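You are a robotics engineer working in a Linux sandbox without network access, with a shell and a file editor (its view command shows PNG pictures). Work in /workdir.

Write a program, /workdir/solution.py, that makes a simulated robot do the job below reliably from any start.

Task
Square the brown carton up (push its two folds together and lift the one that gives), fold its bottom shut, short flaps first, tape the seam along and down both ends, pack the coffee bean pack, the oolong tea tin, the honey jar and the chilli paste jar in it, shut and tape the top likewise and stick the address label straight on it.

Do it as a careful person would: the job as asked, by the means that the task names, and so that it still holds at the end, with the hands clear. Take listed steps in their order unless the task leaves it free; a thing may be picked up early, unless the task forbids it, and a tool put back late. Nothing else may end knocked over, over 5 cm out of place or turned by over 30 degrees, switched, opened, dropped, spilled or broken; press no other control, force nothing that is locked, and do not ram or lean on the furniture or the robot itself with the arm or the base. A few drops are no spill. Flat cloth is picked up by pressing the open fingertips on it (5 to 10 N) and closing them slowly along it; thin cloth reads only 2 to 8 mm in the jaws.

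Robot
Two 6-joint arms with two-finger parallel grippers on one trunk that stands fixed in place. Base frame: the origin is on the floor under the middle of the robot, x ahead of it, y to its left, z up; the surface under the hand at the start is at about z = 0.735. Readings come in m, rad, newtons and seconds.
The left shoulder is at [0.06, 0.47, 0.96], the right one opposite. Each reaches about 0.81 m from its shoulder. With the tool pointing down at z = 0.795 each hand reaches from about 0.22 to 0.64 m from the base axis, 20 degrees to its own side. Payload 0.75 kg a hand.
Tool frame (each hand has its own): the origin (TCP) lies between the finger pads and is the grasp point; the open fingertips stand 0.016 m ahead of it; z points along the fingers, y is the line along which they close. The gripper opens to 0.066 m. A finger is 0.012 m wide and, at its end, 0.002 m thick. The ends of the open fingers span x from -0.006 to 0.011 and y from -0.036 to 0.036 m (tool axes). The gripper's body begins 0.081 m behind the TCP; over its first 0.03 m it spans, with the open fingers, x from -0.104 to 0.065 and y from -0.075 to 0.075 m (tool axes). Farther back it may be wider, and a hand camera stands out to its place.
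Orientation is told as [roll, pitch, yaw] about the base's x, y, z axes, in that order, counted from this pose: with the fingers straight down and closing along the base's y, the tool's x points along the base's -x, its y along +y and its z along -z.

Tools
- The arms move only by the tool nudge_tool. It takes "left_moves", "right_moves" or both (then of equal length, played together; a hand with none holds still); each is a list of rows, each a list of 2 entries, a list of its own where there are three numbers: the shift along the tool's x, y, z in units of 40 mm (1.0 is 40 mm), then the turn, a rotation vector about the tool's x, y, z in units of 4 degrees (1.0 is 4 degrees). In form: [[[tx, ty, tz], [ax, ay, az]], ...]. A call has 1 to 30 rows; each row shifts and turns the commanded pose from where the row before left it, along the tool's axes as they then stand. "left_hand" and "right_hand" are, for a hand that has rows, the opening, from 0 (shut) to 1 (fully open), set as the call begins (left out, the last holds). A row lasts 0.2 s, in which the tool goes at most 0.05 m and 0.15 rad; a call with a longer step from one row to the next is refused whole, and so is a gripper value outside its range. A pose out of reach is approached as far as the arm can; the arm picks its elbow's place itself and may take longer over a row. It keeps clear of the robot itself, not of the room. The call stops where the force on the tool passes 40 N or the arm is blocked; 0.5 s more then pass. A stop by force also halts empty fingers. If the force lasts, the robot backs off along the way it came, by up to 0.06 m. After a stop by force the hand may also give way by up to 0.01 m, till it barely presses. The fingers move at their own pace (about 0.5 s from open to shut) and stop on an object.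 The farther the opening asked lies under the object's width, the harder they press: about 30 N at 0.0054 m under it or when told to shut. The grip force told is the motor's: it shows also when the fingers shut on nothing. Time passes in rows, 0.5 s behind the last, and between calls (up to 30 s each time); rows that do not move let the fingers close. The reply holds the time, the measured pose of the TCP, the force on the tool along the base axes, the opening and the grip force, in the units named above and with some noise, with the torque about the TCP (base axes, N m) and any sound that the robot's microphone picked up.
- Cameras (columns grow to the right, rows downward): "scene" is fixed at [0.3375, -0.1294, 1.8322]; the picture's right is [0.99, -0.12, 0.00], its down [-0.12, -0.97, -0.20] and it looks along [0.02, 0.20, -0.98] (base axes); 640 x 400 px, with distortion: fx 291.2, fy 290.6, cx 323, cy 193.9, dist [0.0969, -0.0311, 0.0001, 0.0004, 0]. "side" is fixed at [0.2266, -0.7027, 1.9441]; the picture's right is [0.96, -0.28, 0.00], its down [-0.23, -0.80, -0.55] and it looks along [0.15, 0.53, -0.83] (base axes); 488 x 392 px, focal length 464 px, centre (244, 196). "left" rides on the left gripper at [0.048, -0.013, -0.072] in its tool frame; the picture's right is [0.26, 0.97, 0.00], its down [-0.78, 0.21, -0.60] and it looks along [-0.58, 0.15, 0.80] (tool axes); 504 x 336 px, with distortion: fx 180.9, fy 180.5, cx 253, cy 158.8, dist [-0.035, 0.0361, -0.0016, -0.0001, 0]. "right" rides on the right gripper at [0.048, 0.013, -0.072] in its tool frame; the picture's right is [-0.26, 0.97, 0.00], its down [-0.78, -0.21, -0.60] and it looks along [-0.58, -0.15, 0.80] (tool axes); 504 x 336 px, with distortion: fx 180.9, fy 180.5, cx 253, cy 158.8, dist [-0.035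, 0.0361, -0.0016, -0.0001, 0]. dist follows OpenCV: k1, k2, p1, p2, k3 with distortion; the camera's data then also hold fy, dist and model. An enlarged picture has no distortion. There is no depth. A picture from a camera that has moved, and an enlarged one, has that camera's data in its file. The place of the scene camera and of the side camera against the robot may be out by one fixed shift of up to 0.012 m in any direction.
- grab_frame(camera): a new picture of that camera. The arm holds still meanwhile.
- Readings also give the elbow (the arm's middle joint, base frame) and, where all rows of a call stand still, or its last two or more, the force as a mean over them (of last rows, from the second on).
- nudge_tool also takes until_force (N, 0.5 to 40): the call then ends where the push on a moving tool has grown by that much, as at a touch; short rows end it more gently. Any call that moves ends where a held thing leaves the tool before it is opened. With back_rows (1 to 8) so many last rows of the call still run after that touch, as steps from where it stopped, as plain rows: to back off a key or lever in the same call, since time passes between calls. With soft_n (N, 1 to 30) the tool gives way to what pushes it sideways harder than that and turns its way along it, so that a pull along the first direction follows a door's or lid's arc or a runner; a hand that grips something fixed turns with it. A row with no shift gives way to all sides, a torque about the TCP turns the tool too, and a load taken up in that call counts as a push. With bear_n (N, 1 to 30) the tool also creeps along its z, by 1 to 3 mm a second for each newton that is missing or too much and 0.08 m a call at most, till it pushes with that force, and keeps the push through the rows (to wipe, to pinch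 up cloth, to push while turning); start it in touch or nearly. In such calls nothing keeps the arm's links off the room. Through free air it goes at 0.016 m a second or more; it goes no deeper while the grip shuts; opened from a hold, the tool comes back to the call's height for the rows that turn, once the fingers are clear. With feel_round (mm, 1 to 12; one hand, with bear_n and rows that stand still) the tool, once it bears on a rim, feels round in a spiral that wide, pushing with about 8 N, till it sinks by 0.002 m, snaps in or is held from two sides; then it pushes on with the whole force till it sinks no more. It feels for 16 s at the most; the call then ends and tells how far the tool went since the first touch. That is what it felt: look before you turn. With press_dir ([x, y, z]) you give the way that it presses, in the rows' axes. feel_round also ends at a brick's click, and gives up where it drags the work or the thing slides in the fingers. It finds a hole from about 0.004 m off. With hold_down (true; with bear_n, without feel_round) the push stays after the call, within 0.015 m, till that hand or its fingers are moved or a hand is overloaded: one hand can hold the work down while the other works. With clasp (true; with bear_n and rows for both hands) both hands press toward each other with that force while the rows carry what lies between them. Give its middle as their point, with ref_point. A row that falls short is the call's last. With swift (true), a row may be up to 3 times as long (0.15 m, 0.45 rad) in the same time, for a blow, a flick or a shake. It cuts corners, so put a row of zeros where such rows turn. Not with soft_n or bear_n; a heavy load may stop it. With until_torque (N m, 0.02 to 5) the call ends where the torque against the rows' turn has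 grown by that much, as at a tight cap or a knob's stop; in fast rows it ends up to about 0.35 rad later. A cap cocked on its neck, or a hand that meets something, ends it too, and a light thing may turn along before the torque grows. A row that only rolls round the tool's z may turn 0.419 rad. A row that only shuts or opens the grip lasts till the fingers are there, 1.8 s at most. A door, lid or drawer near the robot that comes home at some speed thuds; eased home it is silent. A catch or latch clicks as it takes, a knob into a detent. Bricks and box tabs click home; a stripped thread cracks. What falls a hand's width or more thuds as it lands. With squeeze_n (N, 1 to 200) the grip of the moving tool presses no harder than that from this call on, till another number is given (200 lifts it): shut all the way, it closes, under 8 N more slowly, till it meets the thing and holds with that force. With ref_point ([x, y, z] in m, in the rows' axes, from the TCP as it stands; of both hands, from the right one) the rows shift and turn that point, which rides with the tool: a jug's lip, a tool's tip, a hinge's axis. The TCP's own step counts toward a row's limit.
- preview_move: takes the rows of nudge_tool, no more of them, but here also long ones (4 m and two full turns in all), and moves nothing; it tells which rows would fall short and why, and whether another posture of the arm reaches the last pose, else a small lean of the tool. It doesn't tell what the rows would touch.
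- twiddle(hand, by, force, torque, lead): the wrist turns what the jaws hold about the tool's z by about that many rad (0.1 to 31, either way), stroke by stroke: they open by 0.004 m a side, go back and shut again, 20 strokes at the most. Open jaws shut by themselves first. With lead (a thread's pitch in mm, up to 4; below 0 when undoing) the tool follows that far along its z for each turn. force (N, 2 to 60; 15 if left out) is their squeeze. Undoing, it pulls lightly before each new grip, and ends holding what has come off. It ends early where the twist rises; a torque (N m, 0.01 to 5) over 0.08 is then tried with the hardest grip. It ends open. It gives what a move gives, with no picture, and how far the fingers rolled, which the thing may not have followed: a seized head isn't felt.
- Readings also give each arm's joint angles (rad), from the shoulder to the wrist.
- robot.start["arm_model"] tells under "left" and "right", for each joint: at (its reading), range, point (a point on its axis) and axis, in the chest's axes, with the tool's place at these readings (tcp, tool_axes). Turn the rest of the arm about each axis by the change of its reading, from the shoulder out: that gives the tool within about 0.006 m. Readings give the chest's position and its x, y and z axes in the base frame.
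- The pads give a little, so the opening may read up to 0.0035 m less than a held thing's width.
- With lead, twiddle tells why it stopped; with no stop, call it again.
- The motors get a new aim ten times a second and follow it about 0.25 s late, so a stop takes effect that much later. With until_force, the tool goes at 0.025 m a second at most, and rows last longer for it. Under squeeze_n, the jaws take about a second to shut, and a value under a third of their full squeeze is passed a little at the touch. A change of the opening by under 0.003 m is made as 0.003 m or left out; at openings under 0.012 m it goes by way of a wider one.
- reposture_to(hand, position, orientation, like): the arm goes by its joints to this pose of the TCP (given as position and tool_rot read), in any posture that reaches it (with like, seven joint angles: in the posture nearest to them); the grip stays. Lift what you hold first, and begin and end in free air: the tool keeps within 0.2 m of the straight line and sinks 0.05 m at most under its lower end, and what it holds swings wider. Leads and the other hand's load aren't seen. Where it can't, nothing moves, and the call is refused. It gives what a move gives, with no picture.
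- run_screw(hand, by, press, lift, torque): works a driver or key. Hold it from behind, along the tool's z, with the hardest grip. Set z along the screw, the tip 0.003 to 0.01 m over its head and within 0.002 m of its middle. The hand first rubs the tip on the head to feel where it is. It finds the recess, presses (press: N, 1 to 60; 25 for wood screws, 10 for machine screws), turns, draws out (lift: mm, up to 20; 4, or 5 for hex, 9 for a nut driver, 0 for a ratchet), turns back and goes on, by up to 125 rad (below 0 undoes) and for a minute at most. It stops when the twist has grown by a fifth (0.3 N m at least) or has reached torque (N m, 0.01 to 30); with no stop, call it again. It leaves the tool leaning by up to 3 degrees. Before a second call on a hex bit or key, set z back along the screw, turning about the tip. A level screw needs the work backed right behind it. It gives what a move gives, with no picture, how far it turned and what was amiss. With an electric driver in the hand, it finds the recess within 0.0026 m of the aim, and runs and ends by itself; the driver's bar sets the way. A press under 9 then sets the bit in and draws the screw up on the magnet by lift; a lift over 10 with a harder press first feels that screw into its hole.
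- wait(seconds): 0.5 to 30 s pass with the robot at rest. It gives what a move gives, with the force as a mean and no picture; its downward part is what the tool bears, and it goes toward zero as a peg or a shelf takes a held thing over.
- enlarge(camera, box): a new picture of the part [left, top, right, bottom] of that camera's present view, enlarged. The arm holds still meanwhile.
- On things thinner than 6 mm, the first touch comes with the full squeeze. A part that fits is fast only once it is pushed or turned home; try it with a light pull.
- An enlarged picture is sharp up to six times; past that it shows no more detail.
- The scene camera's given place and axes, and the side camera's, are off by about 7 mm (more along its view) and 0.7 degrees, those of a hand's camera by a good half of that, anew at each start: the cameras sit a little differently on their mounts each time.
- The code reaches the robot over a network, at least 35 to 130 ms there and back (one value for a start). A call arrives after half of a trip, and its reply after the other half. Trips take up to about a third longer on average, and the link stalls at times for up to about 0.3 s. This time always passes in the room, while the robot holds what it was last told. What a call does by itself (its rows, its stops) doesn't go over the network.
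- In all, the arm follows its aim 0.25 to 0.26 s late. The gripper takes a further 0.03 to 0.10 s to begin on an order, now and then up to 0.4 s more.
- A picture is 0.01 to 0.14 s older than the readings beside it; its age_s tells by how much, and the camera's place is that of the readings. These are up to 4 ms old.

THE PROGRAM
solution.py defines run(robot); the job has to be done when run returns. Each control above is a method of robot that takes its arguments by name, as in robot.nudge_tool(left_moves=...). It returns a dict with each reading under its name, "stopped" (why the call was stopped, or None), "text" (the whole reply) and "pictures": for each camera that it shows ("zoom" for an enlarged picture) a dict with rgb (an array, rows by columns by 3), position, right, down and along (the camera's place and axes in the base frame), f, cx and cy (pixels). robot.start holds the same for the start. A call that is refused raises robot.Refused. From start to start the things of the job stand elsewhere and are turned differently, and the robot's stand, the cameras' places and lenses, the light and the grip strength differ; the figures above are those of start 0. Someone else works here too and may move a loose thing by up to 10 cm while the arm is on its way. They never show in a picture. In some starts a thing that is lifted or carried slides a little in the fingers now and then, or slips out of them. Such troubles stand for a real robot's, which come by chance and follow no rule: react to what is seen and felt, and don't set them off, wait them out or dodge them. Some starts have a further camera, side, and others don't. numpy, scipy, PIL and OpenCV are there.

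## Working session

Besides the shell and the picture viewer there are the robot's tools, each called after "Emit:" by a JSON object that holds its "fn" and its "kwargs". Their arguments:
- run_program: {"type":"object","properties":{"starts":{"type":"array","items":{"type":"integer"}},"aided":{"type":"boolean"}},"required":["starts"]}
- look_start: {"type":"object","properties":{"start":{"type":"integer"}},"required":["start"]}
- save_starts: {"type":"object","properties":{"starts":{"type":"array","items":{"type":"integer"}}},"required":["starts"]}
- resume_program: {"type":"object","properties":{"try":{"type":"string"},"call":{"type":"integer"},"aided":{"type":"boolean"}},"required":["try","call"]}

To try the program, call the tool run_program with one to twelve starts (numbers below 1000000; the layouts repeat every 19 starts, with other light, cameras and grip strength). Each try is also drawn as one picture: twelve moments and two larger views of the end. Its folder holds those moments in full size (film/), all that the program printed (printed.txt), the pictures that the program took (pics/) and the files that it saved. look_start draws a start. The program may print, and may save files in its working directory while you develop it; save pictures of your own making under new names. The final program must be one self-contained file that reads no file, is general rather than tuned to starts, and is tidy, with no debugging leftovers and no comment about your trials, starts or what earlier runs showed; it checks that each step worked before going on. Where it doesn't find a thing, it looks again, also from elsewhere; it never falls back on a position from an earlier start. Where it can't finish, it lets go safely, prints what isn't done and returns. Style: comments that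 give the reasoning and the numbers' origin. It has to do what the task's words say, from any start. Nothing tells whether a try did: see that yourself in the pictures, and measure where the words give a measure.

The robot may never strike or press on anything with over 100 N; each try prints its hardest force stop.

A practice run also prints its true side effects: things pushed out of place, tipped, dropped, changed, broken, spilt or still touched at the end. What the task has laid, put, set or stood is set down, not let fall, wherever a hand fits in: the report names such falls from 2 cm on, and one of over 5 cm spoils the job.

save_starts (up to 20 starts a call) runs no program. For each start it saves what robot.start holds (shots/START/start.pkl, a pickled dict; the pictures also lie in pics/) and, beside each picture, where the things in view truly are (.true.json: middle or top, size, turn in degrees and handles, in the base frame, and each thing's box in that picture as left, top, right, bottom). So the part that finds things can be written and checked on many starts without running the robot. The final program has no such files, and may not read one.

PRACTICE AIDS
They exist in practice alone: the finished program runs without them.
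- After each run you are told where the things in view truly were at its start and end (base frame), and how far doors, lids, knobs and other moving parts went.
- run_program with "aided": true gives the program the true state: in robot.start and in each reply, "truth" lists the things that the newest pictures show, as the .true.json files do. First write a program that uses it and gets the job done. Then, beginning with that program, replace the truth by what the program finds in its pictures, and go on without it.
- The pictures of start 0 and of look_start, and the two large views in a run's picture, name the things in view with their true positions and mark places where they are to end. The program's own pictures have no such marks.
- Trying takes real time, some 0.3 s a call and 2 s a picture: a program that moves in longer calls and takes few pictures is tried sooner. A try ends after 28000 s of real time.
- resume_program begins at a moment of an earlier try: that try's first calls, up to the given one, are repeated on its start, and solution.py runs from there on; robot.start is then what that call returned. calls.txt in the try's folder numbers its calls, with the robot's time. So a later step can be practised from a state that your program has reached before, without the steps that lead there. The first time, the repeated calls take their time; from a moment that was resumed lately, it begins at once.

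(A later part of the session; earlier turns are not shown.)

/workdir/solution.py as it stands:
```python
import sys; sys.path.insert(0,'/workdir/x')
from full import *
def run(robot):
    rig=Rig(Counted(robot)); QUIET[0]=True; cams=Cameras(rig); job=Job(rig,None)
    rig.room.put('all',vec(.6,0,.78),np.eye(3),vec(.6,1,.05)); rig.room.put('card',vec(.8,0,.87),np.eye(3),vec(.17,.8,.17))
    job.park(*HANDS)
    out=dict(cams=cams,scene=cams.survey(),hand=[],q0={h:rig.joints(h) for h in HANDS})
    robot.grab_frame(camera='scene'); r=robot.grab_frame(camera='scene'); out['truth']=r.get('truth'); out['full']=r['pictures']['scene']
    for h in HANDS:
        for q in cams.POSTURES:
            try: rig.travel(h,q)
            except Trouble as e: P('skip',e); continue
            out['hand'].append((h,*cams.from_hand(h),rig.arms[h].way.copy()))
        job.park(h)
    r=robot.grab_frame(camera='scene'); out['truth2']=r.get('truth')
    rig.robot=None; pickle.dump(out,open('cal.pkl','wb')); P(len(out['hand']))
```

```bash
cd /workdir && ls && wc -l src/* && cat build.py && for s in 0 2 4 6 8 9 11 12 14 17 18 28; do echo $s $(grep -c -E "reposture|REFUSED|skip" runs/089_start$s/log.txt); done
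```

```text
L
build.py
dry
e1.py
mont.py
pics
runs
shots
solution.py
src
start0
v
x
  152 src/a_math.py
  380 src/b_rig.py
  117 src/c1_view.py
  423 src/d_steps.py
 1072 total
#!/usr/bin/env python3
"""build.py            -> final solution.py (no DEV lines)
   build.py exp.py     -> x/full.py (sources+devtools) and solution.py = experiment importing it"""
import sys,glob,re
src=''.join(open(f).read() for f in sorted(glob.glob('/workdir/src/*.py')))
open('/workdir/x/full.py','w').write(src+'\n'+open('/workdir/x/devtools.py').read())
if len(sys.argv)>1:
    if sys.argv[1]!='-': open('/workdir/solution.py','w').write("import sys; sys.path.insert(0,'/workdir/x')\nfrom full import *\n"+open(sys.argv[1]).read())
else:
    open('/workdir/solution.py','w').write(''.join(l for l in src.splitlines(True) if not l.rstrip().endswith('# DEV')))
0 0
2 1
4 0
6 0
8 0
9 0
11 0
12 1
14 1
17 1
18 1
28 0
```

```bash
cd /workdir && cat src/a_math.py src/c1_view.py
```

```text
import cv2
import numpy as np
from scipy.optimize import least_squares
from scipy.spatial.transform import Rotation

# ------------------------------------------------------------------ geometry
# A pose is a pair (position, rotation matrix); the matrix's columns are the frame's axes in the base frame.

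X, Y, Z = np.eye(3)
DEG = np.pi / 180
TABLE = 0.735                       # height of the table top, as the task gives it
DOWN = np.diag([-1.0, 1.0, -1.0])   # the tool's axes at roll = pitch = yaw = 0


class Trouble(Exception):
    """A step cannot go on; the text says why."""


def vec(*values):
    return np.array(values, float)


def norm(v):
    return float(np.linalg.norm(v))


def unit(v):
    return np.asarray(v, float) / norm(v)


def rot_x(a):
    c, s = np.cos(a), np.sin(a)
    return np.array([[1, 0, 0], [0, c, -s], [0, s, c]])


def rot_y(a):
    c, s = np.cos(a), np.sin(a)
    return np.array([[c, 0, s], [0, 1, 0], [-s, 0, c]])


def rot_z(a):
    c, s = np.cos(a), np.sin(a)
    return np.array([[c, -s, 0], [s, c, 0], [0, 0, 1]])


def rot(v):
    """Rotation matrix of a rotation vector."""
    return cv2.Rodrigues(np.asarray(v, float))[0]


def rotvec(m):
    return Rotation.from_matrix(m).as_rotvec()


def wrap(a, period=2 * np.pi):
    return (a + period / 2) % period - period / 2


def heading(v):
    return float(np.arctan2(v[1], v[0]))


def axes_zy(z, y):
    """Tool axes with the fingers along z and closing as nearly along y as that allows."""
    z = unit(z)
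    y = unit(y - z * (y @ z))
    return np.c_[np.cross(y, z), y, z]


def axes_zx(z, x):
    """Tool axes with the fingers along z and the camera's side as nearly toward x as that allows."""
    return axes_zy(z, np.cross(z, x))


def compose(a, b):
    return a[0] + a[1] @ b[0], a[1] @ b[1]


def place(pose, point):
    """Where a point that is given in a pose's frame lies."""
    return pose[0] + pose[1] @ point


def posed(axes, point, at):
    """The pose with these axes that has its own `point` at the place `at`."""
    return at - axes @ point, axes


def invert(a):
    return -a[1].T @ a[0], a[1].T


def between(a, b, t):
    return a[0] + (b[0] - a[0]) * t, a[1] @ rot(rotvec(a[1].T @ b[1]) * t)


def shifted(pose, d):
    return pose[0] + d, pose[1]


# ---------------------------------------------------------------- kinematics
# Link lengths, shoulder places and joint ranges are those of robot.start["arm_model"]. Its third joint is fixed and
# left out, and the left arm's yaw and roll joints count the other way round.

HANDS = ("left", "right")
SIGN = {"left": -1, "right": 1}
SHOULDER = {"left": vec(0.06, 0.47, 0.96), "right": vec(0.06, -0.47, 0.96)}
UPPER_ARM, UPPER_ARM_CRANK = np.hypot(0.3, 0.06), np.arctan2(0.06, 0.3)
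FOREARM, WRIST_TO_TCP = 0.3, 0.2
JOINT_LOW = vec(-3.054, -1.815, 0.035, -3.054, -1.832, -3.054)
JOINT_HIGH = vec(3.054, 1.221, 3.106, 3.054, 2.199, 3.054)
FLANGE = np.array([[0, 0, 1.0], [0, 1, 0], [-1, 0, 0]])
TIP = 0.016                         # the fingertips stand this far ahead of the TCP


def other_hand(hand):
    return "right" if hand == "left" else "left"


def links(hand, q):
    """Elbow, wrist centre and tool pose at the joint angles q."""
    s = SIGN[hand]
    base = rot_z(s * q[0])
    elbow = SHOULDER[hand] + base @ vec(np.sin(q[1] + UPPER_ARM_CRANK), 0, np.cos(q[1] + UPPER_ARM_CRANK)) * UPPER_ARM
    fore = base @ rot_y(q[1] + q[2] - np.pi / 2)
    wrist = elbow + fore[:, 0] * FOREARM
    tool = fore @ rot_x(s * q[3]) @ rot_y(q[4]) @ rot_x(s * q[5]) @ FLANGE
    return elbow, wrist, (wrist + tool[:, 2] * WRIST_TO_TCP, tool)


def forward(hand, q):
    return links(hand, q)[2]


def postures(hand, pose):
    """The two elbow-up sets of joint angles that give the pose (wrist bent either way); none if out of reach."""
    s = SIGN[hand]
    w = pose[0] - pose[1][:, 2] * WRIST_TO_TCP - SHOULDER[hand]
    d = norm(w)
    if not 0.05 < d < UPPER_ARM + FOREARM - 1e-4:
        return []
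    yaw = heading(w)
    lift = np.arctan2(np.hypot(w[0], w[1]), w[2]) - np.arccos((UPPER_ARM**2 + d * d - FOREARM**2) / (2 * UPPER_ARM * d))
    bend = np.pi - np.arccos((UPPER_ARM**2 + FOREARM**2 - d * d) / (2 * UPPER_ARM * FOREARM))
    m = (rot_z(yaw) @ rot_y(lift + bend - np.pi / 2)).T @ pose[1] @ FLANGE.T
    return [vec(s * yaw, lift - UPPER_ARM_CRANK, bend + UPPER_ARM_CRANK, s * np.arctan2(k * m[1, 0], -k * m[2, 0]),
                k * np.arccos(np.clip(m[0, 0], -1, 1)), s * np.arctan2(k * m[0, 1], k * m[0, 2])) for k in (1, -1)]


def slack(q):
    """How far (rad) a posture is from the joints' ends, the stretched elbow and the straight (singular) wrist."""
    return float(min((q - JOINT_LOW).min(), (JOINT_HIGH - q).min(), q[2] - 0.36, abs(q[4]) - 0.1))


# ------------------------------------------------------------------- cameras

class View:
    """A picture, with the true pose of its camera (axes: right, down, along)."""

    def __init__(self, picture, pose):
        self.rgb, self.pose = picture["rgb"], pose
        self.focal, self.centre = vec(picture["f"], picture.get("fy") or picture["f"]), vec(picture["cx"], picture["cy"])
        self.dist = np.zeros(5) if picture.get("dist") is None else vec(*picture["dist"])

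    def pixels(self, points):
        """Where points (an array of any shape) show in the picture; far outside it for those beside the camera."""
        local = (points - self.pose[0]) @ self.pose[1]
        ahead = local[..., 2:] > 0.45 * np.linalg.norm(local, axis=-1, keepdims=True)
        xy = local[..., :2] / np.where(ahead, local[..., 2:], 1)
        k1, k2, p1, p2, k3 = self.dist
        r2 = (xy * xy).sum(-1, keepdims=True)
        bent = xy * (1 + r2 * (k1 + r2 * (k2 + r2 * k3)) + 2 * xy @ [[p2], [p1]]) + r2 * [p2, p1]
        return np.where(ahead, bent * self.focal + self.centre, -999)

    def shows(self, pixels):
        return ((pixels > 1) & (pixels < vec(*self.rgb.shape[1::-1]) - 2)).all(-1)

    def top_view(self, grid):
        """The picture's colours at a grid of points, and which of these it shows."""
        at = self.pixels(grid).astype(np.float32)
        return cv2.remap(self.rgb, at[..., 0], at[..., 1], cv2.INTER_LINEAR), self.shows(at)

    def lifted(self, points, z):
        """The points at height z that this camera sees in line with the given ones."""
        rays = points - self.pose[0]
        return self.pose[0] + rays * (z - self.pose[0][2]) / rays[..., 2:]


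def camera_pose(picture):
    axes = np.c_[picture["right"], picture["down"], picture["along"]]
    return vec(*picture["position"]), Rotation.from_matrix(axes).as_matrix()


def as_pose(six):
    return six[:3], rot(six[3:6])


def flat_grid(centre, half, step=0.001):
    """Level grid of points: rows run along x, columns along y."""
    x, y = (np.arange(-round(h / step), round(h / step) + 1) * step for h in half)
    return centre + np.stack(np.broadcast_arrays(x[:, None], y[None, :], 0.0), axis=-1)


def blur(image, sigma):
    return cv2.GaussianBlur(image.astype(np.float32), (0, 0), sigma)


def grain(grid, image, usable):
    """SIFT features of the wood's grain in a top view: their places and descriptors.

    A band pass on the log of the brightness takes out exposure, shadows and the cameras' different sharpness."""
    level = np.log(image[..., :2].mean(-1) + 10)
    band = np.clip((blur(level, 1.2) - blur(level, 6)) * 900 + 128, 0, 255).astype(np.uint8)
    mask = cv2.erode(usable.astype(np.uint8), np.ones((15, 15), np.uint8))
    keys, descriptors = cv2.SIFT_create(contrastThreshold=0.02).detectAndCompute(band, mask)
    at = np.array([key.pt[::-1] for key in keys]).reshape(-1, 2)
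    return grid[0, 0] + np.c_[at, 0 * at[:, 0]] * (grid[1, 0, 0] - grid[0, 0, 0]), descriptors


class Cameras:
    """Takes pictures, and finds the errors of the cameras' given places and of the arms' readings."""

    # Twelve postures that pin the joints' offsets down best (least expected error at the fingertips) among those that
    # keep the hand 5 cm over the things and clear of the leaflet, with its camera on the table's top.
    POSTURES = np.array([
        (-0.1, 0.3, 1.8, 0.5, 1.5, -1.1), (0.7, 0.8, 0.7, -0.1, 1.7, -2.3), (1.2, 0.1, 2.3, -1.2, 1.3, 0.0),
        (0.6, 0.1, 2.1, 0.8, 0.5, 0.1), (0.4, 0.0, 2.2, 2.3, -0.7, -0.3), (1.0, 0.8, 1.1, 2.2, -1.5, 2.7),
        (0.8, 0.3, 2.1, 1.8, -1.4, 1.4), (0.0, -0.1, 2.4, -2.0, -0.6, -0.5), (0.8, 0.9, 0.8, -2.3, -0.9, -1.0),
        (0.9, 0.8, 1.1, -1.9, -0.5, -1.0), (0.5, 0.6, 1.2, 0.1, 1.6, 2.7), (-0.1, 0.5, 1.6, 0.5, 1.8, 0.6)])

    def __init__(self, rig):
        self.rig = rig
        pictures = rig.robot.start["pictures"]
        self.given = View(pictures["scene"], camera_pose(pictures["scene"]))
        self.scene_error = np.zeros(6)      # shift and turn of the scene camera, in base axes
        self.mount_error = {hand: np.zeros(6) for hand in HANDS}
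        self.mount = {hand: compose(invert(forward(hand, rig.joints(hand))), camera_pose(pictures[hand])) for hand in HANDS}

    def scene_pose(self, given):
        return given[0] + self.scene_error[:3], rot(self.scene_error[3:]) @ given[1]

    def hand_pose(self, hand, q):
        return compose(compose(self.rig.arms[hand].tool(q), self.mount[hand]), as_pose(self.mount_error[hand]))

    def zoom(self, centre, radius):
        """An enlarged picture of the scene camera that shows this much round a point; None if that is out of view."""
        size = vec(*self.given.rgb.shape[1::-1])
        middle = self.given.pixels(centre)
        half = np.minimum(radius * self.given.focal[0] / norm(centre - self.given.pose[0]) / size[1], 0.5) * size
        if not self.given.shows(np.clip(size / 2, middle - half[1] / 2, middle + half[1] / 2)):
            return None
        middle = np.clip(middle, half, size - half)
        box = [int(round(v)) for v in (*(middle - half), *(middle + half))]
        picture = self.rig.robot.enlarge(camera="scene", box=box)["pictures"]["zoom"]
        return View(picture, self.scene_pose(camera_pose(picture)))

    def from_hand(self, hand):
        """A hand camera's picture, and the joint readings at which it was taken."""
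        self.rig.reading = self.rig.robot.wait(seconds=0.5)        # the soft arm rings for that long after a move
        picture = self.rig.robot.grab_frame(camera=hand)["pictures"][hand]
        q = self.rig.joints(hand)
        read = postures(hand, compose(camera_pose(picture), invert(self.mount[hand])))
        q = next((p for p in read if np.abs(p - q).max() < 2 * DEG), q)
        return View(picture, self.hand_pose(hand, q)), q

    def survey(self):
        """Enlarged pictures that cover the table, at about 1 mm a pixel."""
        views = [self.zoom(vec(x, y, TABLE), 0.19) for x in (0.36, 0.63) for y in (-0.42, -0.15, 0.12, 0.39, 0.66)]
        return [view for view in views if view]
```

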